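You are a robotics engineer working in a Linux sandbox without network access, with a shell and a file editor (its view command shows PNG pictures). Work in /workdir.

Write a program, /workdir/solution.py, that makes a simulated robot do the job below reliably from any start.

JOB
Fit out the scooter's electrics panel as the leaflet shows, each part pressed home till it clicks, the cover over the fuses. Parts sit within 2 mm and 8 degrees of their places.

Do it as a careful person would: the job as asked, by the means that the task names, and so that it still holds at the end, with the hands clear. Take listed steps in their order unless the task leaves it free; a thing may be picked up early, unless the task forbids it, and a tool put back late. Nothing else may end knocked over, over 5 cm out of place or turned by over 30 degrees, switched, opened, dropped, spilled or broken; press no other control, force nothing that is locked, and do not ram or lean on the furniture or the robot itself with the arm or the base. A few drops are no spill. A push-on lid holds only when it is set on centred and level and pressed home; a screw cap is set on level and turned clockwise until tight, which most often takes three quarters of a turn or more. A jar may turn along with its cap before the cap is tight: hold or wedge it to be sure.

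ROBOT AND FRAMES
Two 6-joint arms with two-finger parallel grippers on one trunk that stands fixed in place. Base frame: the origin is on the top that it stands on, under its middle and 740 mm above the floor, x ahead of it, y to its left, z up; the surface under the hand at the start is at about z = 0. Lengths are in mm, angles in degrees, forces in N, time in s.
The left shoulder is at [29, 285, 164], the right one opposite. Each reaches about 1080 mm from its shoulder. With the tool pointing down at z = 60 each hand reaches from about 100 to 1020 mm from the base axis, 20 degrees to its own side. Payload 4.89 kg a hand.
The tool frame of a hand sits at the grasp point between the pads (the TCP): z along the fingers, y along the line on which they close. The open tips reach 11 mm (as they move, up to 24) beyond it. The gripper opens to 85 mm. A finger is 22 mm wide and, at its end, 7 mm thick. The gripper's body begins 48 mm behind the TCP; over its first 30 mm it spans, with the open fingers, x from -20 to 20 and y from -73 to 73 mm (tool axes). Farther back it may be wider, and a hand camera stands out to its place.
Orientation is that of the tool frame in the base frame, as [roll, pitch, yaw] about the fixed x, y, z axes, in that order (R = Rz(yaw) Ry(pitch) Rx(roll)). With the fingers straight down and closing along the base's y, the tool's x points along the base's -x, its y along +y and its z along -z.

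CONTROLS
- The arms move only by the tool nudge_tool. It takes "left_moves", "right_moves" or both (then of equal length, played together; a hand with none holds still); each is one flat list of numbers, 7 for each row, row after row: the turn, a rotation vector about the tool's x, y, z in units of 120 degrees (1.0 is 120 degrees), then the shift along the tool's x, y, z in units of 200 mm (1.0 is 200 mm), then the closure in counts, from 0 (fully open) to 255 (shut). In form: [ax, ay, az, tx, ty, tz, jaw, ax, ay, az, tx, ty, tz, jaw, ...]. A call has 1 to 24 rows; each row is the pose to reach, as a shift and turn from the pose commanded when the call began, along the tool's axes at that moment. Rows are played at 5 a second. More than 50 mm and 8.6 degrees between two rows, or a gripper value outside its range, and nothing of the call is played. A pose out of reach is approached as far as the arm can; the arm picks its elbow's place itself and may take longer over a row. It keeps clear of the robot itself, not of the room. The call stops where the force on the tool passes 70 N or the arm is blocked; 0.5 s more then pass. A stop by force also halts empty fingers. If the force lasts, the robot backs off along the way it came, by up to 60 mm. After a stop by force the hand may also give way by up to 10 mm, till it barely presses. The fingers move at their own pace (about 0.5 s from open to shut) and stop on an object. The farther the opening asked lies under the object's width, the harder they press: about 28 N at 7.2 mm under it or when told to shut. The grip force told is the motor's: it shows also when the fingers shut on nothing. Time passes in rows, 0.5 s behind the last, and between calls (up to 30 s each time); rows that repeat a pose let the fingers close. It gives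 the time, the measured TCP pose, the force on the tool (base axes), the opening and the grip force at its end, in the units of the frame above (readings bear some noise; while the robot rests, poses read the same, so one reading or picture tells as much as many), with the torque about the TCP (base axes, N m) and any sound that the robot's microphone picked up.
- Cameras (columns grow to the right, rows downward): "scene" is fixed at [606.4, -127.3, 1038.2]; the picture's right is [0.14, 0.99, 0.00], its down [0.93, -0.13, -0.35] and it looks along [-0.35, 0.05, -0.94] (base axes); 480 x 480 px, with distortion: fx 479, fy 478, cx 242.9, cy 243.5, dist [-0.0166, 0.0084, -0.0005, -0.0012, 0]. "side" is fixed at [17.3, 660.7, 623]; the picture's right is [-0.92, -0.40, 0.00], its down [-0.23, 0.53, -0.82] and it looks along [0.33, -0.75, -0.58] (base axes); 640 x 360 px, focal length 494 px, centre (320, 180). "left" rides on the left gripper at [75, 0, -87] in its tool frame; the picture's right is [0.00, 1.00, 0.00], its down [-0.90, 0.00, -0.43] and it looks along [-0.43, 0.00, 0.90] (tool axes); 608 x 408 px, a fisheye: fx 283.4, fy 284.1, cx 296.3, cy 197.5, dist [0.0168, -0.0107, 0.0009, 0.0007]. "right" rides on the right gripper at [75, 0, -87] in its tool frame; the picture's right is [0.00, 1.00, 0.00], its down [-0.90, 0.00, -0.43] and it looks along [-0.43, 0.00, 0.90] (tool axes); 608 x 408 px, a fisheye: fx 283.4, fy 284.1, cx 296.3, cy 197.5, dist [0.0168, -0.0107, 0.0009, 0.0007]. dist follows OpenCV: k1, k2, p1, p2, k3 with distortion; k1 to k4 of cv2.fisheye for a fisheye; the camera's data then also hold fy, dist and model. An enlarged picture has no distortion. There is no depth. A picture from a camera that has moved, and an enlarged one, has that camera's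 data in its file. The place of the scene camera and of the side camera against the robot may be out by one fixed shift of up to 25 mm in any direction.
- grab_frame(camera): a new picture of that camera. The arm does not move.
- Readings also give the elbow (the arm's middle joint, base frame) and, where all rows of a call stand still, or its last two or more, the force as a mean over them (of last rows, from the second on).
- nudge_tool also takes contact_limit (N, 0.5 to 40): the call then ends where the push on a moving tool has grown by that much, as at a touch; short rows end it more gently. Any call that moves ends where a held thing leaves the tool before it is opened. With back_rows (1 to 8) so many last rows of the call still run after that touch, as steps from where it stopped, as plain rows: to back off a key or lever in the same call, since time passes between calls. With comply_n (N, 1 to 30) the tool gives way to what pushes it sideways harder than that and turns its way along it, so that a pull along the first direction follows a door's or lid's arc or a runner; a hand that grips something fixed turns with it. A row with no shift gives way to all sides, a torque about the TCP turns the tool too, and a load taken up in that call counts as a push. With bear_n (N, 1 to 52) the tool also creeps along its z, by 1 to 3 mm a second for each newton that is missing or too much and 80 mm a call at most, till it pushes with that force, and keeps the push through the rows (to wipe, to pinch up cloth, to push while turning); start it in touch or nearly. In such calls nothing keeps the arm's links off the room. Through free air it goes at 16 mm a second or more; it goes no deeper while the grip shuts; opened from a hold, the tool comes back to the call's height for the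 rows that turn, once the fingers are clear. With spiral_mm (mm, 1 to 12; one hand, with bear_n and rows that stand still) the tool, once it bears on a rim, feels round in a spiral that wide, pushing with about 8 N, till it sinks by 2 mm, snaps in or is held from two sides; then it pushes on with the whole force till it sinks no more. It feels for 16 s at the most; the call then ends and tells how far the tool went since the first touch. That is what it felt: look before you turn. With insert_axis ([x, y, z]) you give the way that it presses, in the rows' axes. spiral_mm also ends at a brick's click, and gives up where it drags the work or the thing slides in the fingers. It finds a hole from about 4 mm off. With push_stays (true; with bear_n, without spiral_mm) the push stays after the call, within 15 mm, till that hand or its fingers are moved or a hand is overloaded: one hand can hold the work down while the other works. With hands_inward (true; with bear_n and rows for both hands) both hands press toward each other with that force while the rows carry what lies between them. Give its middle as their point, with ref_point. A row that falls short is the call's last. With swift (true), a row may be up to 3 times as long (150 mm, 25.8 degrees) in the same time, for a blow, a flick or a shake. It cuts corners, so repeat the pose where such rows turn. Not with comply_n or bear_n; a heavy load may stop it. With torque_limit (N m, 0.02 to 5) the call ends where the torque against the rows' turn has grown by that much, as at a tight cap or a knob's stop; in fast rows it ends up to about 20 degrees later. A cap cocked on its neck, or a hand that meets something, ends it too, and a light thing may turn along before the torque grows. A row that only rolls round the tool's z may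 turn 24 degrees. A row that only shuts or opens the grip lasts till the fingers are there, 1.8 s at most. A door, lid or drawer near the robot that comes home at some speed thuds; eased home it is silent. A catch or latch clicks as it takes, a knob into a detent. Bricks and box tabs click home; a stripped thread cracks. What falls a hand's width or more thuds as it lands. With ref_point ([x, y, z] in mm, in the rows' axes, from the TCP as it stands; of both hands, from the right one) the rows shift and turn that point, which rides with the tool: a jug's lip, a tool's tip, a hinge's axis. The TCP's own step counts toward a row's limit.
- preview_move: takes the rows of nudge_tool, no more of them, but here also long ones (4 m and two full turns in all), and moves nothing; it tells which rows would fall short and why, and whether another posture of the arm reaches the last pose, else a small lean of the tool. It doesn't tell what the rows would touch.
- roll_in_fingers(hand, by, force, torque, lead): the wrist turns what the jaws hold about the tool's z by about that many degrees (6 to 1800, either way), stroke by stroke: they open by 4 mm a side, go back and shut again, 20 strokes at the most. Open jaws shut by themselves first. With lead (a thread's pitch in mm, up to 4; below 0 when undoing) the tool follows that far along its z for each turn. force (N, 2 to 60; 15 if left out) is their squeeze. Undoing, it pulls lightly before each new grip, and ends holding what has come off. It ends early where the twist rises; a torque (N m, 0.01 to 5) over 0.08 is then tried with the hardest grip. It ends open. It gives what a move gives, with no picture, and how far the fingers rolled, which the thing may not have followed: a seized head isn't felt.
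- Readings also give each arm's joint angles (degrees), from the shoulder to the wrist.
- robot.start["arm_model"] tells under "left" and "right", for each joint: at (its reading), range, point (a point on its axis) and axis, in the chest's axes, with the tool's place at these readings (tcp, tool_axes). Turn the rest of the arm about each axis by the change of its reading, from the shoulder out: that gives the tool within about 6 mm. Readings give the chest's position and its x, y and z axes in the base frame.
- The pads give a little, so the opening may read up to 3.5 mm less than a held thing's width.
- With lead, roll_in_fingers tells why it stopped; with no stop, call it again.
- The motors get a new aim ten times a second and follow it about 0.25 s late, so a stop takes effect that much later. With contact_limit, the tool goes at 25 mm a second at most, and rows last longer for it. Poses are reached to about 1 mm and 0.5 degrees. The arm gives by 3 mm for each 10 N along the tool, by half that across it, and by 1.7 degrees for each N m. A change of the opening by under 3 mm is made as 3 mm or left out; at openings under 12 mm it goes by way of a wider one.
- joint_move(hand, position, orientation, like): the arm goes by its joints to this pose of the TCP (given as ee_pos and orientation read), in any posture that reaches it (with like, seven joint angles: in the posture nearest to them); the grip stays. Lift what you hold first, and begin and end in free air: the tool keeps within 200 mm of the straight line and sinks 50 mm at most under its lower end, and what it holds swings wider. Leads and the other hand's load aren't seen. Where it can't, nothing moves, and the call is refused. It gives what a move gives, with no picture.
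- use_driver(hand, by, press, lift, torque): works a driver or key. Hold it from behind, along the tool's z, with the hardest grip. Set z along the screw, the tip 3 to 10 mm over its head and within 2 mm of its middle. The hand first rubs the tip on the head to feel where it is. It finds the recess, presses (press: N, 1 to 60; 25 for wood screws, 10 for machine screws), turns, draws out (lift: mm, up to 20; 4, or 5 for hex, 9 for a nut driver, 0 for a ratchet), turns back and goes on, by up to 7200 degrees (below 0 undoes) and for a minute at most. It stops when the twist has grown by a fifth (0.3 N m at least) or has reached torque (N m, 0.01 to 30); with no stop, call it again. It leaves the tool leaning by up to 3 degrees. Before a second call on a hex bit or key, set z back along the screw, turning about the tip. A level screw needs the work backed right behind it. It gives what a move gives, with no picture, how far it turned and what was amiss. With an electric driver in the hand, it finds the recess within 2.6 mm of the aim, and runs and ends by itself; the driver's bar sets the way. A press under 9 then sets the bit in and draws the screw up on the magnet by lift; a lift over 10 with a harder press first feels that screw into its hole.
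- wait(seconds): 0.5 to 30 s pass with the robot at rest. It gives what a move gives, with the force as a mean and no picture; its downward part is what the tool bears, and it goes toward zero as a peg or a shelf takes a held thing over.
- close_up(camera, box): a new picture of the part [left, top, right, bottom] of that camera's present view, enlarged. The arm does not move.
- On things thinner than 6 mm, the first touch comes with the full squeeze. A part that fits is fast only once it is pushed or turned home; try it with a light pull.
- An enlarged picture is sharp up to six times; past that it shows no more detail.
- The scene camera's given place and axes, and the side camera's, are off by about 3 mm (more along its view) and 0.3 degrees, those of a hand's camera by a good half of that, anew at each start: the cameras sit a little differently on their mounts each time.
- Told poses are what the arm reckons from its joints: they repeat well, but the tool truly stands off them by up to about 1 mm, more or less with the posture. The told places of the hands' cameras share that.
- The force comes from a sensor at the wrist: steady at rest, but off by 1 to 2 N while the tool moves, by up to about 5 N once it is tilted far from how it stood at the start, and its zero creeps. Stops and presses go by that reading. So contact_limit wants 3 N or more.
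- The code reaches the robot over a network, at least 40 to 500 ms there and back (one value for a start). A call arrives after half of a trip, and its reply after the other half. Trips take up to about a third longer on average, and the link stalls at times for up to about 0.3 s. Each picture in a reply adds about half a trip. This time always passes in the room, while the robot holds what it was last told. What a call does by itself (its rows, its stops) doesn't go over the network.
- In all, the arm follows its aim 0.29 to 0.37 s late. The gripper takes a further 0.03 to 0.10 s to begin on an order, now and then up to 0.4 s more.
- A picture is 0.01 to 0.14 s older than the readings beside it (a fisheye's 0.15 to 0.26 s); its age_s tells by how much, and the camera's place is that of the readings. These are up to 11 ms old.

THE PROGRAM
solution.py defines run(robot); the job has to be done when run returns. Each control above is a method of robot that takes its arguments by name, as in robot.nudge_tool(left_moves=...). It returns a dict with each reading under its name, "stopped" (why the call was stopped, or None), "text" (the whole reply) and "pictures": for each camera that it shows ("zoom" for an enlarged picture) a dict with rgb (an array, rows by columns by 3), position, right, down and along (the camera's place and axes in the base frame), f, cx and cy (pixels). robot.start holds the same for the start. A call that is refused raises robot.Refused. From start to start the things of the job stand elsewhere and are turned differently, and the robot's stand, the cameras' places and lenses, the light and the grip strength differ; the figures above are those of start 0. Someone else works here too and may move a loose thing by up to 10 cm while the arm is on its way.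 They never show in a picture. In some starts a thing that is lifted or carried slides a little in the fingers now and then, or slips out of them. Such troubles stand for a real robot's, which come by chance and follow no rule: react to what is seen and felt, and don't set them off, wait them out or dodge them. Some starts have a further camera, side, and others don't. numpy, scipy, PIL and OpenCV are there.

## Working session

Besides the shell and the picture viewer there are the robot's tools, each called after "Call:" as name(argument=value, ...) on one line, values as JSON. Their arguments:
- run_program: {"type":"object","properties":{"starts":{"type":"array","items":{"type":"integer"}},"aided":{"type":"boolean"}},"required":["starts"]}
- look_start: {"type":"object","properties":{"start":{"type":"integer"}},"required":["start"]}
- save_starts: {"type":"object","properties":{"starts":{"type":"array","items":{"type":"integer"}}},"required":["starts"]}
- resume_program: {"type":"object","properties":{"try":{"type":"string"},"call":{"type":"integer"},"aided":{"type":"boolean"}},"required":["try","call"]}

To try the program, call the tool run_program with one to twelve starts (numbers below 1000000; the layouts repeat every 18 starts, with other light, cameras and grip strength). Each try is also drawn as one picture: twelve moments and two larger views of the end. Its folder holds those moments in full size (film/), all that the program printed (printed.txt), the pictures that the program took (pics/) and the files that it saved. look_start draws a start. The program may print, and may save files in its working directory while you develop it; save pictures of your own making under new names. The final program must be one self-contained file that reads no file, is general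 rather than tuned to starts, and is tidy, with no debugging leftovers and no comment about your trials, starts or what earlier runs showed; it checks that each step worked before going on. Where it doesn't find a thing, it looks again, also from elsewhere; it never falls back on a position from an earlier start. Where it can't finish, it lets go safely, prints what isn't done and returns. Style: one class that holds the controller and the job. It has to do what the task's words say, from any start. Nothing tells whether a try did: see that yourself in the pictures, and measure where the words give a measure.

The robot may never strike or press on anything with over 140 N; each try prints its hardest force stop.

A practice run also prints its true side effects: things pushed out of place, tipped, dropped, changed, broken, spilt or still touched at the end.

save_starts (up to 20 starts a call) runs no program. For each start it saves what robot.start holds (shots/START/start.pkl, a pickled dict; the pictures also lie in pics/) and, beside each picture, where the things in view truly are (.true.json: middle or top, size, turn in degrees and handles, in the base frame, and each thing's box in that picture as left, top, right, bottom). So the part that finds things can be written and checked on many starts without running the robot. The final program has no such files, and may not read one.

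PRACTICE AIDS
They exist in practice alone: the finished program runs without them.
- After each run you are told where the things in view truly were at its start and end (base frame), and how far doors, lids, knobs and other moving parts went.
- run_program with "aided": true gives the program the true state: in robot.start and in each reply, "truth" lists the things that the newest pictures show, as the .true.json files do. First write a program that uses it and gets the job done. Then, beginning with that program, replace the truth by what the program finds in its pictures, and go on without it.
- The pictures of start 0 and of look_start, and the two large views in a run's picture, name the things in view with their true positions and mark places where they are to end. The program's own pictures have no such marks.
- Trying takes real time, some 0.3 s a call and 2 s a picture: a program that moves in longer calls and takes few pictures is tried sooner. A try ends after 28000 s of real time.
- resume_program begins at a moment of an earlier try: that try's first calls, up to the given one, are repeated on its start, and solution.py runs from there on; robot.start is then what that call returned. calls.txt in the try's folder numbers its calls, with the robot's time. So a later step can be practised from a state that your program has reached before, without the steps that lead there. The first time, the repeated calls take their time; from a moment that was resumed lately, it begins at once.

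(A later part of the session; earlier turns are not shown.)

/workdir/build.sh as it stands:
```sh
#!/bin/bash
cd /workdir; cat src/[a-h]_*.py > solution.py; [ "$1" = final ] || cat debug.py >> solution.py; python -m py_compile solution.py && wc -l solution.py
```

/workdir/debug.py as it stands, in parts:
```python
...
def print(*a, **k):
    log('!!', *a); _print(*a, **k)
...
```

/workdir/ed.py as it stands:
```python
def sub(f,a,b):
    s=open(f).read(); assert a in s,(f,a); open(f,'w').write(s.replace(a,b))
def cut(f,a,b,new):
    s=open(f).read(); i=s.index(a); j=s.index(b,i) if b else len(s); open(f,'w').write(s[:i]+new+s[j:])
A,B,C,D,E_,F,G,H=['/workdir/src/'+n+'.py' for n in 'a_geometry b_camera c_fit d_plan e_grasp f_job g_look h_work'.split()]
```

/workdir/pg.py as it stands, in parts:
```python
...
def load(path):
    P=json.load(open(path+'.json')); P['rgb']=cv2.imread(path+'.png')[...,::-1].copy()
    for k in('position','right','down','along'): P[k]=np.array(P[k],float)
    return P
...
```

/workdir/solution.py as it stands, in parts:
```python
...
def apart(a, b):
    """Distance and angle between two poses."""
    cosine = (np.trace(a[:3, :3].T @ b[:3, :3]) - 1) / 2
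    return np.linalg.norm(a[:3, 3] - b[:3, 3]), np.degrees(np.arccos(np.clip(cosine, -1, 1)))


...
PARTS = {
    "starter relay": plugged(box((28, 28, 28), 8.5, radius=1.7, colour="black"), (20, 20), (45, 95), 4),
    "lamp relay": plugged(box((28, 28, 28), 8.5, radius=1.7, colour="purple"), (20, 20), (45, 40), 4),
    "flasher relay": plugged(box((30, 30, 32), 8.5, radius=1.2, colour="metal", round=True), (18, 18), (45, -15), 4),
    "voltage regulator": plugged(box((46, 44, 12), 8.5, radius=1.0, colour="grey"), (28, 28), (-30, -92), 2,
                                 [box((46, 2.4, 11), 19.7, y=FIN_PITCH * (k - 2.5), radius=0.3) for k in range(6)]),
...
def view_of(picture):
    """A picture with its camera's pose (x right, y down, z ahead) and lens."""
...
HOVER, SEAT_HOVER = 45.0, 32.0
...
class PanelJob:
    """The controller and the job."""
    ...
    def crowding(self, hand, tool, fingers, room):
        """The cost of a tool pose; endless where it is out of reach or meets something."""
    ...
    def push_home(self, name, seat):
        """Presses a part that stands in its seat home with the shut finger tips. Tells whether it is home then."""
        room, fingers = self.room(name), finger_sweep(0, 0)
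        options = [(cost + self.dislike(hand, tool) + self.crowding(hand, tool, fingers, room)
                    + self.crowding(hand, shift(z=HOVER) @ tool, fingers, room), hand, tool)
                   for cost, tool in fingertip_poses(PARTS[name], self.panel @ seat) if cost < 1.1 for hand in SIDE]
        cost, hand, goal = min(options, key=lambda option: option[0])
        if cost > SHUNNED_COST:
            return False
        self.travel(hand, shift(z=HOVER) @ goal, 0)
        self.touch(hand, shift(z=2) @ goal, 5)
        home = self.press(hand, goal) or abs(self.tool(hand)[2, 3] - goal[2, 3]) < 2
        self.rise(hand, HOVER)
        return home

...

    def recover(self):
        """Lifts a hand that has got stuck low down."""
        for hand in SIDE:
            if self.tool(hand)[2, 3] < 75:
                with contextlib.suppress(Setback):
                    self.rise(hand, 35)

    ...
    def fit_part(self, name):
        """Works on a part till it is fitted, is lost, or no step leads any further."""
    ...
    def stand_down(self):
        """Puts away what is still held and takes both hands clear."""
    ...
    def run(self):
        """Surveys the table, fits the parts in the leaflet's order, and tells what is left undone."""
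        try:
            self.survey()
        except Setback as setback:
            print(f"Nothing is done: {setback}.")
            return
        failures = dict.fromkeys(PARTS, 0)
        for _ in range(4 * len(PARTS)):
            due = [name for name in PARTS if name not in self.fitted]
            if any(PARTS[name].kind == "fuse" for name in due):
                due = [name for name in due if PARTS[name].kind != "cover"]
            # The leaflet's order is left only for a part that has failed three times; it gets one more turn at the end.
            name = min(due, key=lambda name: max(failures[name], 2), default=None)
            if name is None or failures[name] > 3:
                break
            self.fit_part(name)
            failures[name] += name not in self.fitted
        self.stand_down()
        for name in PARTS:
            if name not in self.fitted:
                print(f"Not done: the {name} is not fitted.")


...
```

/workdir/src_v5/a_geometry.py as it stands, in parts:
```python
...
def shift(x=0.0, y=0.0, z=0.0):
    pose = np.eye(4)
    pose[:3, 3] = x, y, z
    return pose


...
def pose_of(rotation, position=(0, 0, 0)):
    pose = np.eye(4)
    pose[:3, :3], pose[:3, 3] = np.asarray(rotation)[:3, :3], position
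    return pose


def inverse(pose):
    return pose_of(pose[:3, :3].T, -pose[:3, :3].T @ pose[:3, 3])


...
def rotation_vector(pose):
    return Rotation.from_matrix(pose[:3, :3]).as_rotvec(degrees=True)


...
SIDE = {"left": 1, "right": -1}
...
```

```bash
cd /workdir && cat > exp6.py <<'EOF'

def run(robot):
    now = dict(robot.start); out = open('log.txt', 'w')
    def P(*a): print(*a, file=out, flush=True)
    hand = min(SIDE, key=lambda h: now[h + '_ee_pos'][2])
    def tool(): return pose_of(Rotation.from_euler("xyz", now[hand + "_orientation"], degrees=True).as_matrix(), now[hand + "_ee_pos"])
    def play(poses, jaw=255, **o):
        back = inverse(tool())
        rows = [(*rotation_vector(back @ p) / 120, *(back @ p)[:3, 3] / 200, jaw) for p in poses]
        r = robot.nudge_tool(**{hand + '_moves': np.ravel(rows).tolist()}, **o); now.update(r)
        P('move', now[hand + '_ee_pos'], now[hand + '_wrist_force'], [l for l in r['text'].split('\n') if 'heard' in l])
    def where():
        r = robot.grab_frame(camera=hand)
        for t in r.get('truth', []):
            if 25 < t.get('centre', [0, 0, 0])[2] < 50: P('   ', {k: v for k, v in t.items() if k in ('name', 'centre', 'turn', 'tilt', 'size', 'goal')})
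        return r
    r = where(); P(r['truth'])
    for _ in range(4):
        play([shift(z=-s) @ tool() for s in (1, 2, 3, 3)]); where()
        if now[hand + '_wrist_force'][2] > 42: break
    play([shift(z=now[hand + '_wrist_force'][2] / 3.5) @ tool()] * 2); where()
    play([tool()] * 3, jaw=(85.7 - now[hand + '_opening'] - 7) / 0.3387); where()
EOF
cat src/a_geometry.py exp6.py > solution.py
```

```text
(no output)
```

Call:
resume_program(try="025_start438", call=222, aided=true)

```text
start 438: the program ran to its end; ended at 361 s after 9 calls; force stops 0; side effects: flasher relay is still touched; picture: runs/028_start438/film.png
truly, at the start (base frame, mm): starter relay middle [190.0, 127.0, 14.0], turned 11.0 degrees; lamp relay middle [129.0, 304.0, 14.0], turned 116.0 degrees; flasher relay middle [325.0, 281.0, 15.0], turned 3.0 degrees; ignition unit middle [357.0, -274.0, 15.0], turned 67.0 degrees; voltage regulator middle [440.0, -41.0, 16.0], turned 161.0 degrees; diode pack middle [466.0, 64.0, 8.0], turned -92.0 degrees; orange fuse middle [330.0, -353.0, 3.0], turned 10.0 degrees; red fuse middle [173.0, 5.0, 3.0], turned 128.0 degrees; blue fuse middle [423.0, -139.0, 3.0], turned 19.0 degrees; yellow fuse middle [366.0, -189.0, 3.0], turned 12.0 degrees; green fuse middle [266.0, -370.0, 3.0], turned -36.0 degrees; fuse cover middle [459.0, 320.0, 12.0], turned -83.0 degrees; leaflet middle [613.0, 23.0, 133.0], turned -93.0 degrees
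truly, at the end (base frame, mm): starter relay middle [355.0, 125.0, 42.0], turned 90.0 degrees; lamp relay middle [355.0, 70.0, 43.0], turned 0.0 degrees; flasher relay middle [355.0, 15.0, 44.0], turned 0.0 degrees; ignition unit middle [355.0, -55.0, 39.0], turned 90.0 degrees; voltage regulator middle [280.0, -62.0, 40.0], turned -90.0 degrees; diode pack middle [275.0, -5.0, 40.0], turned -90.0 degrees; orange fuse middle [330.0, -353.0, 3.0], turned 10.0 degrees; red fuse middle [173.0, 5.0, 3.0], turned 128.0 degrees; blue fuse middle [423.0, -139.0, 3.0], turned 19.0 degrees; yellow fuse middle [366.0, -189.0, 3.0], turned 12.0 degrees; green fuse middle [266.0, -370.0, 3.0], turned -36.0 degrees; fuse cover middle [459.0, 320.0, 12.0], turned -83.0 degrees; fuse block middle [240.0, -240.0, 6.0], turned -90.0 degrees; leaflet middle [613.0, 23.0, 133.0], turned -93.0 degrees
```

Call:
resume_program(try="025_start430", call=58, aided=true)

```text
start 430: the program ran to its end; ended at 117 s after 13 calls; force stops 0; side effects: none; picture: runs/029_start430/film.png
truly, at the start (base frame, mm): starter relay middle [196.0, 216.0, 14.0], turned 163.0 degrees; lamp relay middle [297.0, 393.0, 14.0], turned -124.0 degrees; flasher relay middle [399.0, 453.0, 15.0], turned -174.0 degrees; ignition unit middle [132.0, 8.0, 15.0], turned -165.0 degrees; voltage regulator middle [488.0, 22.0, 16.0], turned -73.0 degrees; diode pack middle [254.0, 206.0, 8.0], turned 2.0 degrees; orange fuse middle [506.0, -61.0, 3.0], turned -34.0 degrees; red fuse middle [369.0, -137.0, 3.0], turned -161.0 degrees; blue fuse middle [469.0, -290.0, 3.0], turned 72.0 degrees; yellow fuse middle [127.0, -121.0, 3.0], turned -129.0 degrees; green fuse middle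 [357.0, -210.0, 3.0], turned 15.0 degrees; fuse cover middle [621.0, 441.0, 12.0], turned 2.0 degrees; leaflet middle [647.0, 134.0, 133.0], turned -88.0 degrees
truly, at the end (base frame, mm): starter relay middle [405.0, 225.0, 42.0], turned 90.0 degrees; lamp relay middle [297.0, 393.0, 14.0], turned -124.0 degrees; flasher relay middle [399.0, 453.0, 15.0], turned -174.0 degrees; ignition unit middle [132.0, 8.0, 15.0], turned -165.0 degrees; voltage regulator middle [488.0, 22.0, 16.0], turned -73.0 degrees; diode pack middle [254.0, 206.0, 8.0], turned 2.0 degrees; orange fuse middle [506.0, -61.0, 3.0], turned -34.0 degrees; red fuse middle [369.0, -137.0, 3.0], turned -161.0 degrees; blue fuse middle [469.0, -290.0, 3.0], turned 72.0 degrees; yellow fuse middle [127.0, -121.0, 3.0], turned -129.0 degrees; green fuse middle [357.0, -210.0, 3.0], turned 15.0 degrees; fuse cover middle [621.0, 441.0, 12.0], turned 2.0 degrees; leaflet middle [647.0, 134.0, 133.0], turned -88.0 degrees; fuse block middle [290.0, -140.0, 6.0], turned -90.0 degrees
```

```bash
cd /workdir && cp final_a.py solution.py; for d in $(ls -dt runs/*/ | head -2); do echo $d; cut -c1-1500 $d/log.txt; done
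```

```text
runs/029_start430/
    {'name': 'starter relay', 'centre': [405.0, 226.0, 44.0], 'size': [28.0, 28.0, 36.0], 'tilt': 2}
[{'name': 'starter relay', 'centre': [405.0, 226.0, 44.0], 'size': [28.0, 28.0, 36.0], 'yaw': 90.0, 'tilt': 2, 'foot_top_z': [25.0, 62.0]}, {'name': 'lamp relay', 'centre': [297.0, 393.0, 14.0], 'size': [28.0, 28.0, 36.0], 'yaw': -124.0, 'tilt': 90, 'foot_top_z': [0.0, 28.0]}, {'name': 'flasher relay', 'centre': [399.0, 453.0, 15.0], 'size': [30.0, 30.0, 40.0], 'yaw': -174.0, 'tilt': 90, 'foot_top_z': [0.0, 30.0]}, {'name': 'ignition unit', 'centre': [132.0, 8.0, 15.0], 'size': [56.0, 40.0, 30.0], 'yaw': -165.0, 'tilt': 0, 'foot_top_z': [0.0, 31.0]}, {'name': 'voltage regulator', 'centre': [488.0, 22.0, 16.0], 'size': [44.0, 46.0, 31.0], 'yaw': -73.0, 'tilt': 0, 'foot_top_z': [0.0, 31.0]}, {'name': 'diode pack', 'centre': [254.0, 206.0, 8.0], 'size': [22.0, 16.0, 29.0], 'yaw': 2.0, 'tilt': 90, 'foot_top_z': [0.0, 16.0]}, {'name': 'orange fuse', 'centre': [506.0, -61.0, 3.0], 'size': [5.0, 19.0, 20.0], 'yaw': -34.0, 'tilt': 90, 'foot_top_z': [0.0, 5.0]}, {'name': 'red fuse', 'centre': [369.0, -137.0, 3.0], 'size': [5.0, 19.0, 20.0], 'yaw': -161.0, 'tilt': 90, 'foot_top_z': [0.0, 5.0]}, {'name': 'blue fuse', 'centre': [469.0, -290.0, 3.0], 'size': [5.0, 19.0, 20.0], 'yaw': 72.0, 'tilt': 90, 'foot_top_z': [0.0, 5.0]}, {'name': 'yellow fuse', 'centre': [127.0, -121.0, 3.0], 'size': [5.0, 19.0, 20.0], 'yaw': -129.0, 'tilt': 90, 'foot_top_z': [0.0, 5.0]}, {'name': 'green fuse', 'centre': [357.0, -210.0, 3.0], 'size': [5.0, 19.0, 20.0], 'yaw': 15.0, 'tilt': 90, 'foot_top_z': [0.0, 5
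move [404.7, 240.6, 57.1] [0.5, 0.4, 17.1] []
    {'name': 'starter relay', 'centre': [405.0, 226.0, 42.0], 'size': [28.0, 28.0, 36.0], 'tilt': 2}
move [404.8, 240.7, 56.8] [-0.9, -1.0, 31.2] []
    {'name': 'starter relay', 'centre': [405.0, 226.0, 42.0], 'size': [28.0, 28.0, 36.0], 'tilt': 2}
move [404.9, 240.5, 55.5] [-3.0, -2.4, 40.4] []
    {'name': 'starter relay', 'centre': [405.0, 225.0, 42.0], 'size': [28.0, 28.0, 36.0], 'tilt': 1}
move [404.8, 240.2, 53.7] [-3.7, -1.6, 42.6] []
    {'name': 'starter relay', 'centre': [405.0, 225.0, 42.0], 'size': [28.0, 28.0, 36.0], 'tilt': 1}
move [404.6, 239.8, 54.4] [5.0, 0.9, -7.1] []
    {'name': 'starter relay', 'centre': [405.0, 225.0, 42.0], 'size': [28.0, 28.0, 36.0], 'tilt': 1}
move [404.6, 239.8, 54.4] [1.5, 2.4, -0.7] []
    {'name': 'starter relay', 'centre': [405.0, 225.0, 42.0], 'size': [28.0, 28.0, 36.0], 'tilt': 1}
runs/028_start438/
    {'name': 'starter relay', 'centre': [355.0, 125.0, 42.0], 'size': [28.0, 28.0, 36.0], 'tilt': 1}
    {'name': 'lamp relay', 'centre': [355.0, 70.0, 43.0], 'size': [28.0, 28.0, 36.0], 'tilt': 0}
    {'name': 'flasher relay', 'centre': [355.0, 15.0, 44.0], 'size': [30.0, 30.0, 40.0], 'tilt': 1}
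    {'name': 'ignition unit', 'centre': [355.0, -55.0, 39.0], 'size': [56.0, 40.0, 30.0], 'tilt': 0}
    {'name': 'voltage regulator', 'centre': [280.0, -62.0, 40.0], 'size': [44.0, 46.0, 31.0], 'tilt': 0}
    {'name': 'diode pack', 'centre': [275.0, -5.0, 39.0], 'size': [22.0, 16.0, 29.0], 'tilt': 1}
[{'name': 'starter relay', 'centre': [355.0, 125.0, 42.0], 'size': [28.0, 28.0, 36.0], 'yaw': 90.0, 'tilt': 1, 'foot_top_z': [24.0, 61.0]}, {'name': 'lamp relay', 'centre': [355.0, 70.0, 43.0], 'size': [28.0, 28.0, 36.0], 'yaw': 0.0, 'tilt': 0, 'foot_top_z': [25.0, 62.0]}, {'name': 'flasher relay', 'centre': [355.0, 15.0, 44.0], 'size': [30.0, 30.0, 40.0], 'yaw': 0.0, 'tilt': 1, 'foot_top_z': [24.0, 65.0]}, {'name': 'ignition unit', 'centre': [355.0, -55.0, 39.0], 'size': [56.0, 40.0, 30.0], 'yaw': 90.0, 'tilt': 0, 'foot_top_z': [24.0, 55.0]}, {'name': 'voltage regulator', 'centre': [280.0, -62.0, 40.0], 'size': [44.0, 46.0, 31.0], 'yaw': -90.0, 'tilt': 0, 'foot_top_z': [24.0, 55.0]}, {'name': 'diode pack', 'centre': [275.0, -5.0, 39.0], 'size': [22.0, 16.0, 29.0], 'yaw': -90.0, 'tilt': 1, 'foot_top_z': [25.0, 54.0]}, {'name': 'orange fuse', 'centre': [330.0, -353.0, 3.0], 'size': [5.0, 19.0, 20.0], 'yaw': 10.0, 'tilt': 90, 'foot_top_z': [0.0, 5.0]}, {'name': 'red fuse', 'centre': [173.0, 5.0, 3.0], 'size': [5.0, 19.0, 20.0], 'yaw': 128.0, 'tilt': 90, 'foot_top_z': [0.0, 5.0]}, {'name': 'blue fuse', 'centre': [423.0, -139.0, 3.0], 'size': [5.0, 19.0, 20.0], 'yaw': 19.0, 'tilt': 90, 'foot_top_z': [0.0, 5.0]}, {'name': 'yellow fuse', 'centre': [366.0, -189.0, 3.0], 'size': [5.0, 19.0, 20.0], 'yaw': 12.0, 'tilt': 90, 'foot_top_z': [0.0, 5.0]}, {'name': 'green fuse', 'centre': [266.0, -370.0, 3.0], 'size': [5.0, 19.0, 20.0], 'yaw': -36.0, 'tilt': 90, 'foot_top_z': [0.0, 5.0]},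 {'
move [295.3, -5.5, 56.9] [-4.7, -1.5, 38.5] []
    {'name': 'starter relay', 'centre': [355.0, 125.0, 42.0], 'size': [28.0, 28.0, 36.0], 'tilt': 1}
    {'name': 'lamp relay', 'centre': [355.0, 70.0, 43.0], 'size': [28.0, 28.0, 36.0], 'tilt': 0}
    {'name': 'flasher relay', 'centre': [355.0, 15.0, 44.0], 'size': [30.0, 30.0, 40.0], 'tilt': 2}
    {'name': 'ignition unit', 'centre': [355.0, -55.0, 39.0], 'size': [56.0, 40.0, 30.0], 'tilt': 0}
    {'name': 'voltage regulator', 'centre': [280.0, -62.0, 40.0], 'size': [44.0, 46.0, 31.0], 'tilt': 0}
    {'name': 'diode pack', 'centre': [275.0, -5.0, 39.0], 'size': [22.0, 16.0, 29.0], 'tilt': 1}
move [295.2, -5.6, 56.5] [-6.4, -1.0, 50.7] []
    {'name': 'starter relay', 'centre': [355.0, 125.0, 42.0], 'size': [28.0, 28.0, 36.0], 'tilt': 1}
    {'name': 'lamp relay', 'centre': [355.0, 70.0, 43.0], 'size': [28.0, 28.0, 36.0], 'tilt': 0}
    {'name': 'flasher relay', 'centre': [354.0, 15.0, 44.0], 'size': [30.0, 30.0, 40.0], 'tilt': 2}
    {'name': 'ignition unit', 'centre': [355.0, -55.0, 39.0], 'size': [56.0, 40.0, 30.0], 'tilt': 0}
    {'name': 'voltage regulator', 'centre': [280.0, -62.0, 40.0], 'size': [44.0, 46.0, 31.0], 'tilt': 0}
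    {'name': 'diode pack', 'centre': [275.0, -5.0, 38.0], 'size': [22.0, 16.0, 29.0], 'tilt': 1}
move [295.3, -5.0, 58.0] [-1.4, -1.2, -1.3] []
    {'name': 'starter relay', 'centre': [355.0, 125.0, 42.0], 'size': [28.0, 28.0, 36.0], 'tilt': 1}
    {'name': 'lamp relay', 'centre': [355.0, 70.0, 43.0], 'size': [28.0, 28.0, 36.0], 'tilt': 0}
    {'name': 'flasher relay', 'centre': [355.0, 15.0, 44.0], 'size': [30.0, 30.0, 40.0], 'tilt': 1}
    {'name': 'ignition unit', 'centre': [355.0, -55.0, 39.0], 'size': [56.0, 40.0, 30.0], 'tilt': 0}
    {'name': 'voltage regulator', 'centre': [280.0, -62.0, 40.0], 'size': [44.0, 46.0, 31.0], 'tilt': 0}
    {'name': 'diode pack', 'centre': [275.0, -5.0, 40.0], 'size': [22.0, 16.0, 29.0], 'tilt': 0}
move [294.5, -4.9, 58.7] [-1.7, -2.2, 2.4] []
    {'name': 'starter relay', 'centre': [355.0, 125.0, 42.0], 'size': [28.0, 28.0, 36.0], 'tilt': 1}
    {'name': 'lamp relay', 'centre': [355.0, 70.0, 43.0], 'size': [28.0, 28.0, 36.0], 'tilt': 0}
    {'name': 'flasher relay', 'centre': [355.0, 15.0, 44.0], 'size': [30.0, 30.0, 40.0], 'tilt': 1}
    {'name': 'ignition unit', 'centre': [355.0, -55.0, 39.0], 'size': [56.0, 40.0, 30.0], 'tilt': 0}
    {'name': 'voltage regulator', 'centre': [280.0, -62.0, 40.0], 'size': [44.0, 46.0, 31.0], 'tilt': 0}
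    {'name': 'diode pack', 'centre': [275.0, -5.0, 40.0], 'size': [22.0, 16.0, 29.0], 'tilt': 0}
```

```bash
cd /workdir && export OMP_NUM_THREADS=1 && python - <<'EOF'
from ed import *
sub(H,'''                    + self.crowding(hand, shift(z=HOVER) @ tool, fingers, room), hand, tool)
''','''                    + self.crowding(hand, shift(z=HOVER) @ tool, fingers, room)
                    + np.dot(apart(self.tool(hand), tool), (0.001, 0.003)), hand, tool)
''')
sub(H,'''    def recover(self):''','''    def firm_up(self):
        """Presses each fitted part down with the finger tips, since a part clicks a little short of its stop."""
        for name, seat in self.fitted.items():
            self.shunned = []
            try:
                self.push_home(name, seat)
            except Setback:
                self.recover()

    def recover(self):''')
sub(H,'''            self.fit_part(name)
''','''            if PARTS[name].kind == "cover" and not failures[name]:
                self.firm_up()
            self.fit_part(name)
''')
EOF
cat > exp7.py <<'EOF'

def run(robot):
    import glob
    now = robot.start; best = None
    for f in glob.glob('/workdir/runs/025_start*/s[0-9]*.pkl'):
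        st = pickle.load(open(f, 'rb'))
        if abs(st['now']['t'] - now['t']) < 0.3 and np.allclose(st['now']['left_ee_pos'], now['left_ee_pos'], atol=1) and np.allclose(st['now']['right_ee_pos'], now['right_ee_pos'], atol=1): best = st
    s = PanelJob.__new__(PanelJob); vars(s).update(best); s.robot = robot; s.now.update(robot.start); JOB[0] = s
    s.lenses = {h: view_of(robot.grab_frame(camera=h)['pictures'][h]) for h in SIDE}
    s.firm_up(); s.fit_part('fuse cover'); s.stand_down()
EOF
./build.sh; cat exp7.py >> solution.py; for r in 430 438 440; do grep -A1 "SEAT orange" runs/025_start$r/log.txt | cut -c1-100; done
```

```text
2165 solution.py
[459 792] SEAT orange fuse True score 0.81 share 0.82 off [-0.1 -0.46 -0.45]
[464 806] identify True [620. 440.] 68 [('fuse cover', 1.06)] (([620.8, 440.1, -0.]), 1.0, 1.0)
[463 768] SEAT orange fuse True score 0.79 share 0.82 off [-0.04 -0.83 -0.41]
[467 779] identify True [462. 302.] 68 [('fuse cover', 1.02)] (([458.9, 320.5, -0.]), 1.0, 1.0)
[613 1119] SEAT orange fuse True score 0.79 share 0.82 off [-0.24 -0.39 -0.62]
[617 1129] identify True [112. 134.] 68 [('fuse cover', 0.97)] (([112.9, 136.6, -0.]), 1.0, 1.0)
```

```bash
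cd /workdir && ls && cat exp7.py && diff <(cat src_v5/h_work.py) src/h_work.py; tail -n 60 solution.py
```

```text
__pycache__
at.pkl
ba.py
build.sh
cams2.pkl
debug.py
dev.py
drops.py
e1.py
e2.py
e3.py
e30.py
e31.py
e32.py
e33.py
e34.py
e35.py
e36.py
e37.py
e38.py
e39.py
e4.py
ed.py
exp1.py
exp2.py
exp3.py
exp4.py
exp5.py
exp6.py
exp7.py
fake.py
final_a.py
holds.py
ins.py
lg.sh
lib0.py
m0.py
m1.py
mont.py
o1.txt
o2.txt
pg.py
pics
poses_0.pkl
poses_9.pkl
pp.sh
runs
shots
sl.py
sol_good.py
solution.py
src
src_old1
src_old2
src_v2
src_v3
src_v4
src_v5
st.py
start0
t1.py
t10.py
t11.py
t12.py
t13.py
t14.py
t15.py
t16.py
t17.py
t18.py
t19.py
t2.py
t20.py
t21.py
t22.py
t23.py
t24.py
t25.py
t26.py
t27.py
t28.py
t29.py
t3.py
t30.py
t31.py
t32.py
t33.py
t34.py
t35.py
t36.py
t37.py
t38.py
t39.py
t4.py
t40.py
t41.py
t42.py
t43.py
t44.py
t45.py
t46.py
t47.py
t48.py
t49.py
t5.py
t50.py
t51.py
t52.py
t53.py
t54.py
t55.py
t56.py
t57.py
t6.py
t7.py
t8.py
t9.py
unused.py
v

def run(robot):
    import glob
    now = robot.start; best = None
    for f in glob.glob('/workdir/runs/025_start*/s[0-9]*.pkl'):
        st = pickle.load(open(f, 'rb'))
        if abs(st['now']['t'] - now['t']) < 0.3 and np.allclose(st['now']['left_ee_pos'], now['left_ee_pos'], atol=1) and np.allclose(st['now']['right_ee_pos'], now['right_ee_pos'], atol=1): best = st
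    s = PanelJob.__new__(PanelJob); vars(s).update(best); s.robot = robot; s.now.update(robot.start); JOB[0] = s
    s.lenses = {h: view_of(robot.grab_frame(camera=h)['pictures'][h]) for h in SIDE}
    s.firm_up(); s.fit_part('fuse cover'); s.stand_down()
76c76,77
<                     + self.crowding(hand, shift(z=HOVER) @ tool, fingers, room), hand, tool)
---
>                     + self.crowding(hand, shift(z=HOVER) @ tool, fingers, room)
>                     + np.dot(apart(self.tool(hand), tool), (0.001, 0.003)), hand, tool)
171a173,181
>     def firm_up(self):
>         """Presses each fitted part down with the finger tips, since a part clicks a little short of its stop."""
>         for name, seat in self.fitted.items():
>             self.shunned = []
>             try:
>                 self.push_home(name, seat)
>             except Setback:
>                 self.recover()
> 
247a258,259
>             if PARTS[name].kind == "cover" and not failures[name]:
>                 self.firm_up()
    H = s.hold.pose; ok = old(*a, **k); c = PARTS[s.hold.name].solids[0].centre
    r = _fit([s.last], PARTS[s.hold.name].solids, s.tool(s.hold.hand) @ s.hold.pose, [0] * 6, reach=1)
    log('hold', apply(s.hold.pose, c) - apply(H, c), rotation_vector(s.hold.pose @ inverse(H)), 'score %.2f share %.2f' % (r.score, r.share), 'tilt', tilt_of(s.tool(s.hold.hand)), 'camera', 'top' if s.tool(s.hold.hand)[2, 0] > 0 else 'low')
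    snap(s.last, [(PARTS[s.hold.name].solids, s.tool(s.hold.hand) @ s.hold.pose, ())], 'hold ' + s.hold.name); return ok
@wrap('measure_panel')
def _(s, old):
    P = old(); log('panel off', P[:3, 3] - s.panel[:3, 3], round(bearing(P[:3, 0]), 2))
    snap(s.last, [(PARTS[s.hold.name].solids, s.tool(s.hold.hand) @ s.hold.pose, ()), (PANEL, P, ())], 'panel ' + s.hold.name)
    return P
@wrap('seen_in_seat')
def _(s, old, hand, name, least):
    r = old(hand, name, least); f = FITS[0]; log('SEAT', name, r, 'score %.2f share %.2f' % (f.score, f.share), 'off', (inverse(s.panel @ s.fitted[name]) @ f.pose)[:3, 3])
    snap(s.last, [(PARTS[name].solids, f.pose, ())], 'seat ' + name); return r
@wrap('press')
def _(s, old, hand, goal, *a, **k):
    log('press to', goal[:3, 3], 'F', np.array(s.now[hand + '_wrist_force'])); s.verbose = 1
    try: r = old(hand, goal, *a, **k)
    finally: s.verbose = 0
    log('PRESSED', s.hold and s.hold.name, r); return r
@wrap('drag')
def _(s, old, name):
    log('DRAG', name, s.loose[name].pose[:3, 3]); s.verbose = 1
    try: old(name)
    finally: s.verbose = 0
@wrap('lay_down')
def _(s, old, *a):
    n = s.hold.name; old(*a); log('laid', n, s.loose[n].pose[:3, 3] if n in s.loose else None)
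_pinpoint = pinpoint
def pinpoint(views, part, point, *a):
    t = time.process_time(); r = _pinpoint(views, part, point, *a); s = JOB[0]; name = [n for n, p in PARTS.items() if p is part][0]
    tr = [x for x in s.now.get('truth', []) if x.get('name') == name]; lo, hi = bounds(part.solids); mid = apply(r.pose, (lo + hi) / 2)
    log('PINPOINT', name, 'asked', point.round(), 'at', mid.round(1), 'panel', apply(inverse(s.panel), mid).round(), 'up', r.pose[2, :3], 'score %.2f edges %.2f share %.2f' % (r.score, r.edges, r.share), tr and ('TRUE', tr[0]['centre'], tr[0]['tilt']), '%.0fs' % (time.process_time() - t))
    for k, v in enumerate(views): snap(v, [(part.solids, r.pose, ())], 'pin%d %s' % (k, name))
    pickle.dump(dict(views=[Record(**{**{k: x for k, x in vars(v).items() if k != 'tones'}, 'rgb': cv2.imencode('.png', v.rgb)[1]}) for v in views], name=name, point=point, args=a, truth=tr), open('p%03d.pkl' % COUNT[1], 'wb')); keep(s)
    return r
@wrap('push_home')
def _(s, old, name, seat): log('PUSH HOME', name); r = old(name, seat); log('home', r); return r
@wrap('plan_drag')
def _(s, old, name):
    t = time.process_time(); p = old(name); log('drag plan', p and (p.hand, 'top' if p.on_top else 'side', 'tilt', tilt_of(p.tool), 'way', p.way, 'cost %.1f total %.1f' % (p.cost, p.total)), '%.0fs' % (time.process_time() - t)); return p
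@wrap('review')
def _(s, old): log('REVIEW'); old(); log('reviewed', list(s.fitted))
_print = print
def print(*a, **k):
    log('!!', *a); _print(*a, **k)
_run = run
def run(robot):
    try: _run(robot)
    except Exception: log('CRASH', traceback.format_exc()); _print('CRASH', traceback.format_exc()[-600:])
    log('END cpu %.0f' % time.process_time())

def run(robot):
    import glob
    now = robot.start; best = None
    for f in glob.glob('/workdir/runs/025_start*/s[0-9]*.pkl'):
        st = pickle.load(open(f, 'rb'))
        if abs(st['now']['t'] - now['t']) < 0.3 and np.allclose(st['now']['left_ee_pos'], now['left_ee_pos'], atol=1) and np.allclose(st['now']['right_ee_pos'], now['right_ee_pos'], atol=1): best = st
    s = PanelJob.__new__(PanelJob); vars(s).update(best); s.robot = robot; s.now.update(robot.start); JOB[0] = s
    s.lenses = {h: view_of(robot.grab_frame(camera=h)['pictures'][h]) for h in SIDE}
    s.firm_up(); s.fit_part('fuse cover'); s.stand_down()
```

```bash
cd /workdir && cat src/h_work.py
```

```text
    # ------------------------------------------------------------ handling

    def approach(self, name):
        """Brings open fingers over a part. Gives the way to take it, or None where there is none."""
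        for _ in range(4):
            plan = self.plan_pick(name)
            if plan is None:
                return None
            self.travel(plan.hand, shift(z=HOVER) @ plan.tool, plan.grasp.width + plan.slack)
            self.track(plan.hand, name)
            fresh = self.pick_option(name, plan.hand, plan.grasp, self.loose[name].pose, self.room(name))
            if fresh.cost < plan.cost + 3 and np.less(apart(fresh.tool, plan.tool), 15).all():
                fresh.direct = plan.direct
                return fresh
        raise Setback("it lies otherwise than it seemed")

    def pick(self, name, plan):
        """Grips the part under the open fingers, checks its width between them, and lifts it."""
        hand, width = plan.hand, plan.grasp.width
        self.jaws[hand] = width + plan.slack
        self.glide(hand, shift(z=HOVER - 5) @ plan.tool)
        self.loose[name].sure = False
        self.glide(hand, shift(z=5) @ plan.tool, contact_limit=7)
        self.settle(hand, plan.tool, contact_limit=7)
        self.set_jaws(hand, 0)
        self.leads[name] = self.loose.pop(name).pose[:3, 3]
        if not -4 < self.opening(hand) - width < 2:
            self.shunned.append((hand, plan.tool))
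            self.set_jaws(hand, width + plan.slack)
            raise Setback("the fingers did not shut on it")
        missed = (inverse(self.tool(hand)) @ plan.tool)[:3, 3] * [1, 0, 1]
        self.hold = Record(name=name, hand=hand, pose=shift(*missed) @ plan.held, width=width, direct=plan.direct,
                           plan=plan)
        self.rise(hand, HOVER)
        self.measure_hold()

    def touch(self, hand, tool, beyond):
        """Lowers the shut finger tips to a pose and `beyond` it, till they meet something."""
        self.shunned.append((hand, tool))
        self.settle(hand, shift(z=9) @ tool, contact_limit=7)
        self.play(hand, [shift(z=height) @ tool for height in range(7, -beyond - 1, -1)], contact_limit=4)

    def drag(self, name):
        """Pushes or draws a part that the fingers cannot get round into the open."""
        plan = self.plan_drag(name)
        if plan is None:
            del self.loose[name]
            raise Lost("the fingers cannot get at it")
        hand = plan.hand
        self.travel(hand, shift(z=HOVER) @ plan.tool, 0)
        self.leads[name] = self.loose.pop(name).pose[:3, 3] + plan.way
        try:
            self.touch(hand, plan.tool, 5 if plan.on_top else 0)
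        except Setback:
            self.missed.append(name)
            raise
        here = shift(z=-2.4 if plan.on_top else 1.3 * bool(self.now["stopped"])) @ self.tool(hand)
        shares = [0, *np.linspace(0, 1, 12), 1, 1 - 2 / np.linalg.norm(plan.stroke)]
        self.play(hand, [shift(*share * plan.stroke) @ here for share in shares], contact_limit=20)
        self.rise(hand, HOVER)

    def seat_under(self, name):
        """The seat in which a part stands though it is not known to be fitted, or None."""
        for seat in seats_of(PARTS[name]):
            off = inverse(self.panel @ seat) @ self.loose[name].pose
            turned = apart(off, np.eye(4))[1] if not PARTS[name].solids[0].round else 0
            if np.hypot(*off[:2, 3]) < 3.5 and off[2, 3] < 6.5 and off[2, 2] > 0.97 and turned < 15:
                return seat
        return None

    def push_home(self, name, seat):
        """Presses a part that stands in its seat home with the shut finger tips. Tells whether it is home then."""
        room, fingers = self.room(name), finger_sweep(0, 0)
        options = [(cost + self.dislike(hand, tool) + self.crowding(hand, tool, fingers, room)
                    + self.crowding(hand, shift(z=HOVER) @ tool, fingers, room)
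                    + np.dot(apart(self.tool(hand), tool), (0.001, 0.003)), hand, tool)
                   for cost, tool in fingertip_poses(PARTS[name], self.panel @ seat) if cost < 1.1 for hand in SIDE]
        cost, hand, goal = min(options, key=lambda option: option[0])
        if cost > SHUNNED_COST:
            return False
        self.travel(hand, shift(z=HOVER) @ goal, 0)
        self.touch(hand, shift(z=2) @ goal, 5)
        home = self.press(hand, goal) or abs(self.tool(hand)[2, 3] - goal[2, 3]) < 2
        self.rise(hand, HOVER)
        return home

    def let_go(self, slack):
        hand, self.hold = self.hold.hand, None
        self.set_jaws(hand, self.opening(hand) + slack)
        self.rise(hand, HOVER)

    def lay_down(self):
        """Lays the held part where the next grip can seat it, or else where it was."""
        hold, room, part = self.hold, self.room(), PARTS[self.hold.name]
        rests = self.good_rests(hold.name, self.tool(hold.hand)[:3, 3], room)
        rest = self.rest_option(hold.name, hold.hand, hold.pose, hold.width, rests, room)
        if rest.cost == np.inf:
            rest = Record(pose=hold.plan.tool @ hold.plan.held, slack=hold.plan.slack)
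        self.travel(hold.hand, shift(z=HOVER) @ rest.pose @ inverse(hold.pose))
        sure = self.measure_hold() and part.kind == "fuse" and abs(rest.pose[2, 2]) < 0.5
        goal = rest.pose @ inverse(hold.pose)
        self.glide(hold.hand, shift(z=28) @ goal)
        self.play(hold.hand, [shift(z=z) @ goal for z in (23, 18, 13, 8, 5, *np.arange(3, -16, -1.2))], contact_limit=5)
        self.loose[hold.name] = Record(pose=rest.pose, score=0.5, sure=sure)
        self.regripped.append(hold.name)
        self.shunned.append((hold.hand, goal))
        self.let_go(rest.slack)

    def press(self, hand, goal):
        """Pushes down to a pose and past it till something clicks, and eases off again. Tells whether it clicked."""
        free, force, self.clicked = np.array(self.now[hand + "_wrist_force"]), np.zeros(3), False
        for step in (max(self.tool(hand)[2, 3] - goal[2, 3] - 5, 2), 4.5, *[3] * 6):
            here, way = self.tool(hand), np.array([*np.clip(0.2 * force[:2], -1, 1), -step])
            reply = self.play(hand, [shift(*share * way) @ here for share in (0.34, 0.67, 1, 1)])
            force, off = self.now[hand + "_wrist_force"] - free, self.tool(hand)[:3, 3] - goal[:3, 3]
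            if (self.clicked or reply["stopped"] or off[2] < -3 or np.hypot(*off[:2]) > 4
                    or force[2] > np.interp(off[2], (3.5, 6.5), (36, 13))):
                break
        self.play(hand, [shift(*0.15 * force[:2], max(force[2] - 2, 0) / 3.5) @ self.tool(hand)] * 2)
        return self.clicked

    def insert(self, seat):
        """Plugs the held part in; where it does not go in, tries beside that place."""
        hold, hand, part = self.hold, self.hold.hand, PARTS[self.hold.name]
        goal = self.panel @ seat.pose @ inverse(hold.pose)
        hold.direct = False
        self.travel(hand, shift(z=SEAT_HOVER) @ goal)
        for along, across, twist in TRIES:
            if twist and not part.solids[0].round:
                continue
            doubtful = not self.measure_hold() and any((along, across, twist))
            slid = np.linalg.norm(middle_of(part, hold.pose) - middle_of(part, hold.plan.held))
            seated = shift(z=2.5) @ self.panel @ seat.pose @ inverse(hold.pose)
            barred = slid > 3 and self.crowding(hand, seated, finger_sweep(hold.width, 0), self.room()) == np.inf
            if doubtful or barred or slid > 13 or abs(self.opening(hand) - hold.width) > 4:
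                raise Setback("it has shifted in the fingers")
            panel, stride = self.measure_panel(), 0.75 if part.kind == "fuse" else 1.0
            aside = apply(turn("z", bearing(self.tool(hand)[:3, 1])), [across, along, 0]) * stride
            goal = shift(*aside) @ panel @ seat.pose @ turn("z", twist) @ inverse(hold.pose)
            self.settle(hand, shift(z=SOCKET_DEPTH + 4) @ goal, contact_limit=7)
            if self.press(hand, goal):
                self.fitted[hold.name] = seat.pose
                self.panel = shift(*(panel @ seat.pose - self.panel @ seat.pose)[:2, 3] / 3) @ self.panel
                self.let_go(seat.slack)
                if not self.seen_in_seat(hand, hold.name, 0.2):
                    self.unseat(hold.name)
                    raise Setback("it has not stayed in its seat")
                return
            self.rise(hand, 10)
            self.glide(hand, shift(z=SEAT_HOVER) @ goal)
        self.shunned.append((hand, goal))
        raise Setback("it does not click home")

    def unseat(self, name):
        """Notes that a fitted part has come out."""
        self.leads[name] = (self.panel @ self.fitted.pop(name))[:3, 3]

    def review(self):
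        """Finds out which fitted part was heard to come out: by looking, or else by pressing each one home anew."""
        self.popped = False
        names = [name for name in self.fitted if PARTS[name].kind != "fuse" or "fuse cover" not in self.fitted]
        for name in names:
            if lookout := self.viewpoint(middle_of(PARTS[name], self.panel @ self.fitted[name]), 200, name=name):
                self.travel(*lookout, OPEN)
                if not self.seen_in_seat(lookout[0], name, 0.4):
                    self.unseat(name)
        if all(name in self.fitted for name in names):
            for name in names:
                if not self.push_home(name, self.fitted[name]):
                    self.unseat(name)

    def firm_up(self):
        """Presses each fitted part down with the finger tips, since a part clicks a little short of its stop."""
        for name, seat in self.fitted.items():
            self.shunned = []
            try:
                self.push_home(name, seat)
            except Setback:
                self.recover()

    def recover(self):
        """Lifts a hand that has got stuck low down."""
        for hand in SIDE:
            if self.tool(hand)[2, 3] < 75:
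                with contextlib.suppress(Setback):
                    self.rise(hand, 35)

    # ------------------------------------------------------------ the job

    def advance(self, name):
        """Takes the next step with a part."""
        hold = self.hold
        if hold:
            seat = self.seat_option(hold.name, hold.hand, hold.pose, hold.width, self.room())
            if hold.name == name and hold.direct and seat.cost < np.inf:
                self.insert(seat)
            else:
                self.lay_down()
        elif self.popped:
            self.review()
        elif name not in self.loose:
            self.find(name)
        elif not self.loose[name].sure:
            self.inspect(name)
        elif (seat := self.seat_under(name)) is not None and self.push_home(name, seat):
            del self.loose[name]
            self.fitted[name] = seat
        elif plan := self.approach(name):
            self.pick(name, plan)
        else:
            self.drag(name)

    def fit_part(self, name):
        """Works on a part till it is fitted, is lost, or no step leads any further."""
        self.shunned, self.regripped, standstills = [], [], 0
        for _ in range(45):
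            began = self.now["t"]
            try:
                self.advance(name)
            except (Setback, ValueError, cv2.error) as setback:  # The latter two: a picture with nothing to measure.
                print(f"{name}: {setback}")
                self.recover()
                standstills += self.now["t"] == began
                if isinstance(setback, Lost) or standstills > 10:
                    return
            if name in self.fitted and not self.popped:
                return

    def stand_down(self):
        """Puts away what is still held and takes both hands clear."""
        for _ in range(4):
            try:
                if self.hold:
                    self.lay_down()
                for hand in SIDE:
                    self.travel(hand, PARK[hand])
                return
            except Setback:
                self.recover()

    def run(self):
        """Surveys the table, fits the parts in the leaflet's order, and tells what is left undone."""
        try:
            self.survey()
        except Setback as setback:
            print(f"Nothing is done: {setback}.")
            return
        failures = dict.fromkeys(PARTS, 0)
        for _ in range(4 * len(PARTS)):
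            due = [name for name in PARTS if name not in self.fitted]
            if any(PARTS[name].kind == "fuse" for name in due):
                due = [name for name in due if PARTS[name].kind != "cover"]
            # The leaflet's order is left only for a part that has failed three times; it gets one more turn at the end.
            name = min(due, key=lambda name: max(failures[name], 2), default=None)
            if name is None or failures[name] > 3:
                break
            if PARTS[name].kind == "cover" and not failures[name]:
                self.firm_up()
            self.fit_part(name)
            failures[name] += name not in self.fitted
        self.stand_down()
        for name in PARTS:
            if name not in self.fitted:
                print(f"Not done: the {name} is not fitted.")


def run(robot):
    PanelJob(robot).run()
```

Call:
resume_program(try="025_start430", call=459)

```text
start 430: the program crashed; ended at 788 s after 0 calls; force stops 0; side effects: fuse block was pushed out of place; picture: runs/030_start430/film.png
truly, at the start (base frame, mm): starter relay middle [196.0, 216.0, 14.0], turned 163.0 degrees; lamp relay middle [297.0, 393.0, 14.0], turned -124.0 degrees; flasher relay middle [399.0, 453.0, 15.0], turned -174.0 degrees; ignition unit middle [132.0, 8.0, 15.0], turned -165.0 degrees; voltage regulator middle [488.0, 22.0, 16.0], turned -73.0 degrees; diode pack middle [254.0, 206.0, 8.0], turned 2.0 degrees; orange fuse middle [506.0, -61.0, 3.0], turned -34.0 degrees; red fuse middle [369.0, -137.0, 3.0], turned -161.0 degrees; blue fuse middle [469.0, -290.0, 3.0], turned 72.0 degrees; yellow fuse middle [127.0, -121.0, 3.0], turned -129.0 degrees; green fuse middle [357.0, -210.0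, 3.0], turned 15.0 degrees; fuse cover middle [621.0, 441.0, 12.0], turned 2.0 degrees; leaflet middle [647.0, 134.0, 133.0], turned -88.0 degrees
truly, at the end (base frame, mm): starter relay middle [405.0, 225.0, 44.0], turned 90.0 degrees; lamp relay middle [405.0, 168.0, 46.0], turned -90.0 degrees; flasher relay middle [405.0, 115.0, 44.0], turned -91.0 degrees; ignition unit middle [405.0, 45.0, 41.0], turned 90.0 degrees; voltage regulator middle [330.0, 38.0, 40.0], turned -90.0 degrees; diode pack middle [254.0, 206.0, 8.0], turned 2.0 degrees; orange fuse middle [506.0, -61.0, 3.0], turned -34.0 degrees; red fuse middle [405.0, -115.0, 3.0], turned -144.0 degrees; blue fuse middle [469.0, -290.0, 3.0], turned 72.0 degrees; yellow fuse middle [127.0, -121.0, 3.0], turned -129.0 degrees; green fuse middle [321.0, -294.0, 3.0], turned 142.0 degrees; fuse cover middle [621.0, 441.0, 12.0], turned 2.0 degrees; fuse block middle [367.0, -117.0, 6.0], turned -54.0 degrees
Traceback (most recent call last):
  File "solution.py", line 2173, in run
    s = PanelJob.__new__(PanelJob); vars(s).update(best); s.robot = robot; s.now.update(robot.start); JOB[0] = s
                                    ~~~~~~~~~~~~~~^^^^^^
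TypeError: 'NoneType' object is not iterable
```

```bash
cd /workdir && ls runs/025_start430 | head -50; wc -l runs/025_start430/calls.txt; sed -n 450,465p runs/025_start430/calls.txt | cut -c1-200; cat runs/025_start430/printed.txt | head -30; ls runs/030_start430; ls -d runs/02[5-9]* runs/03*
```

```text
calls.txt
d016_id_voltage_regulator.jpg
d017_id_starter_relay.jpg
d018_id_diode_pack.jpg
d019_id_ignition_unit.jpg
d020_id_green_fuse.jpg
d021_id_yellow_fuse.jpg
d022_id_blue_fuse.jpg
d023_id_red_fuse.jpg
d024_id_orange_fuse.jpg
d030_id_starter_relay.jpg
d033_id_fuse_cover.jpg
d034_id_flasher_relay.jpg
d035_id_lamp_relay.jpg
d037_id_starter_relay.jpg
d040_at_starter_relay.jpg
d048_hold_starter_relay.jpg
d051_hold_starter_relay.jpg
d052_panel_starter_relay.jpg
d062_seat_starter_relay.jpg
d065_id_lamp_relay.jpg
d069_at_lamp_relay.jpg
d077_hold_lamp_relay.jpg
d079_hold_lamp_relay.jpg
d080_panel_lamp_relay.jpg
d090_seat_lamp_relay.jpg
d093_id_flasher_relay.jpg
d097_at_flasher_relay.jpg
d104_hold_flasher_relay.jpg
d106_hold_flasher_relay.jpg
d107_panel_flasher_relay.jpg
d118_seat_flasher_relay.jpg
d121_id_voltage_regulator.jpg
d125_at_voltage_regulator.jpg
d132_hold_voltage_regulator.jpg
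d134_hold_voltage_regulator.jpg
d135_panel_voltage_regulator.jpg
d147_seat_voltage_regulator.jpg
d150_id_ignition_unit.jpg
d153_at_ignition_unit.jpg
d161_hold_ignition_unit.jpg
d166_id_ignition_unit.jpg
d168_id_ignition_unit.jpg
d171_at_ignition_unit.jpg
d179_hold_ignition_unit.jpg
d181_hold_ignition_unit.jpg
d182_panel_ignition_unit.jpg
d194_seat_ignition_unit.jpg
d197_id_diode_pack.jpg
d201_at_diode_pack.jpg
492 runs/025_start430/calls.txt
450 781.4 s nudge_tool
451 782.5 s nudge_tool
452 783.7 s nudge_tool
453 785.2 s nudge_tool
454 786.8 s nudge_tool
455 788.3 s nudge_tool
456 789.5 s nudge_tool
457 791.0 s nudge_tool
458 792.4 s nudge_tool
459 792.5 s close_up
460 799.0 s nudge_tool
461 800.5 s nudge_tool
462 802.3 s nudge_tool
463 805.9 s nudge_tool
464 806.0 s close_up
465 808.6 s nudge_tool
ignition unit: it has left the fingers
calls.txt
film
film.png
log.txt
pics
printed.txt
solution.py
runs/025_start430
runs/025_start432
runs/025_start433
runs/025_start434
runs/025_start435
runs/025_start436
runs/025_start437
runs/025_start438
runs/025_start439
runs/025_start440
runs/025_start441
runs/025_start448
runs/026_start436
runs/027_start500
runs/027_start501
runs/027_start502
runs/027_start503
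runs/027_start504
runs/027_start505
runs/027_start506
runs/027_start507
runs/027_start508
runs/027_start509
runs/027_start510
runs/027_start511
runs/028_start438
runs/029_start430
runs/030_start430
```

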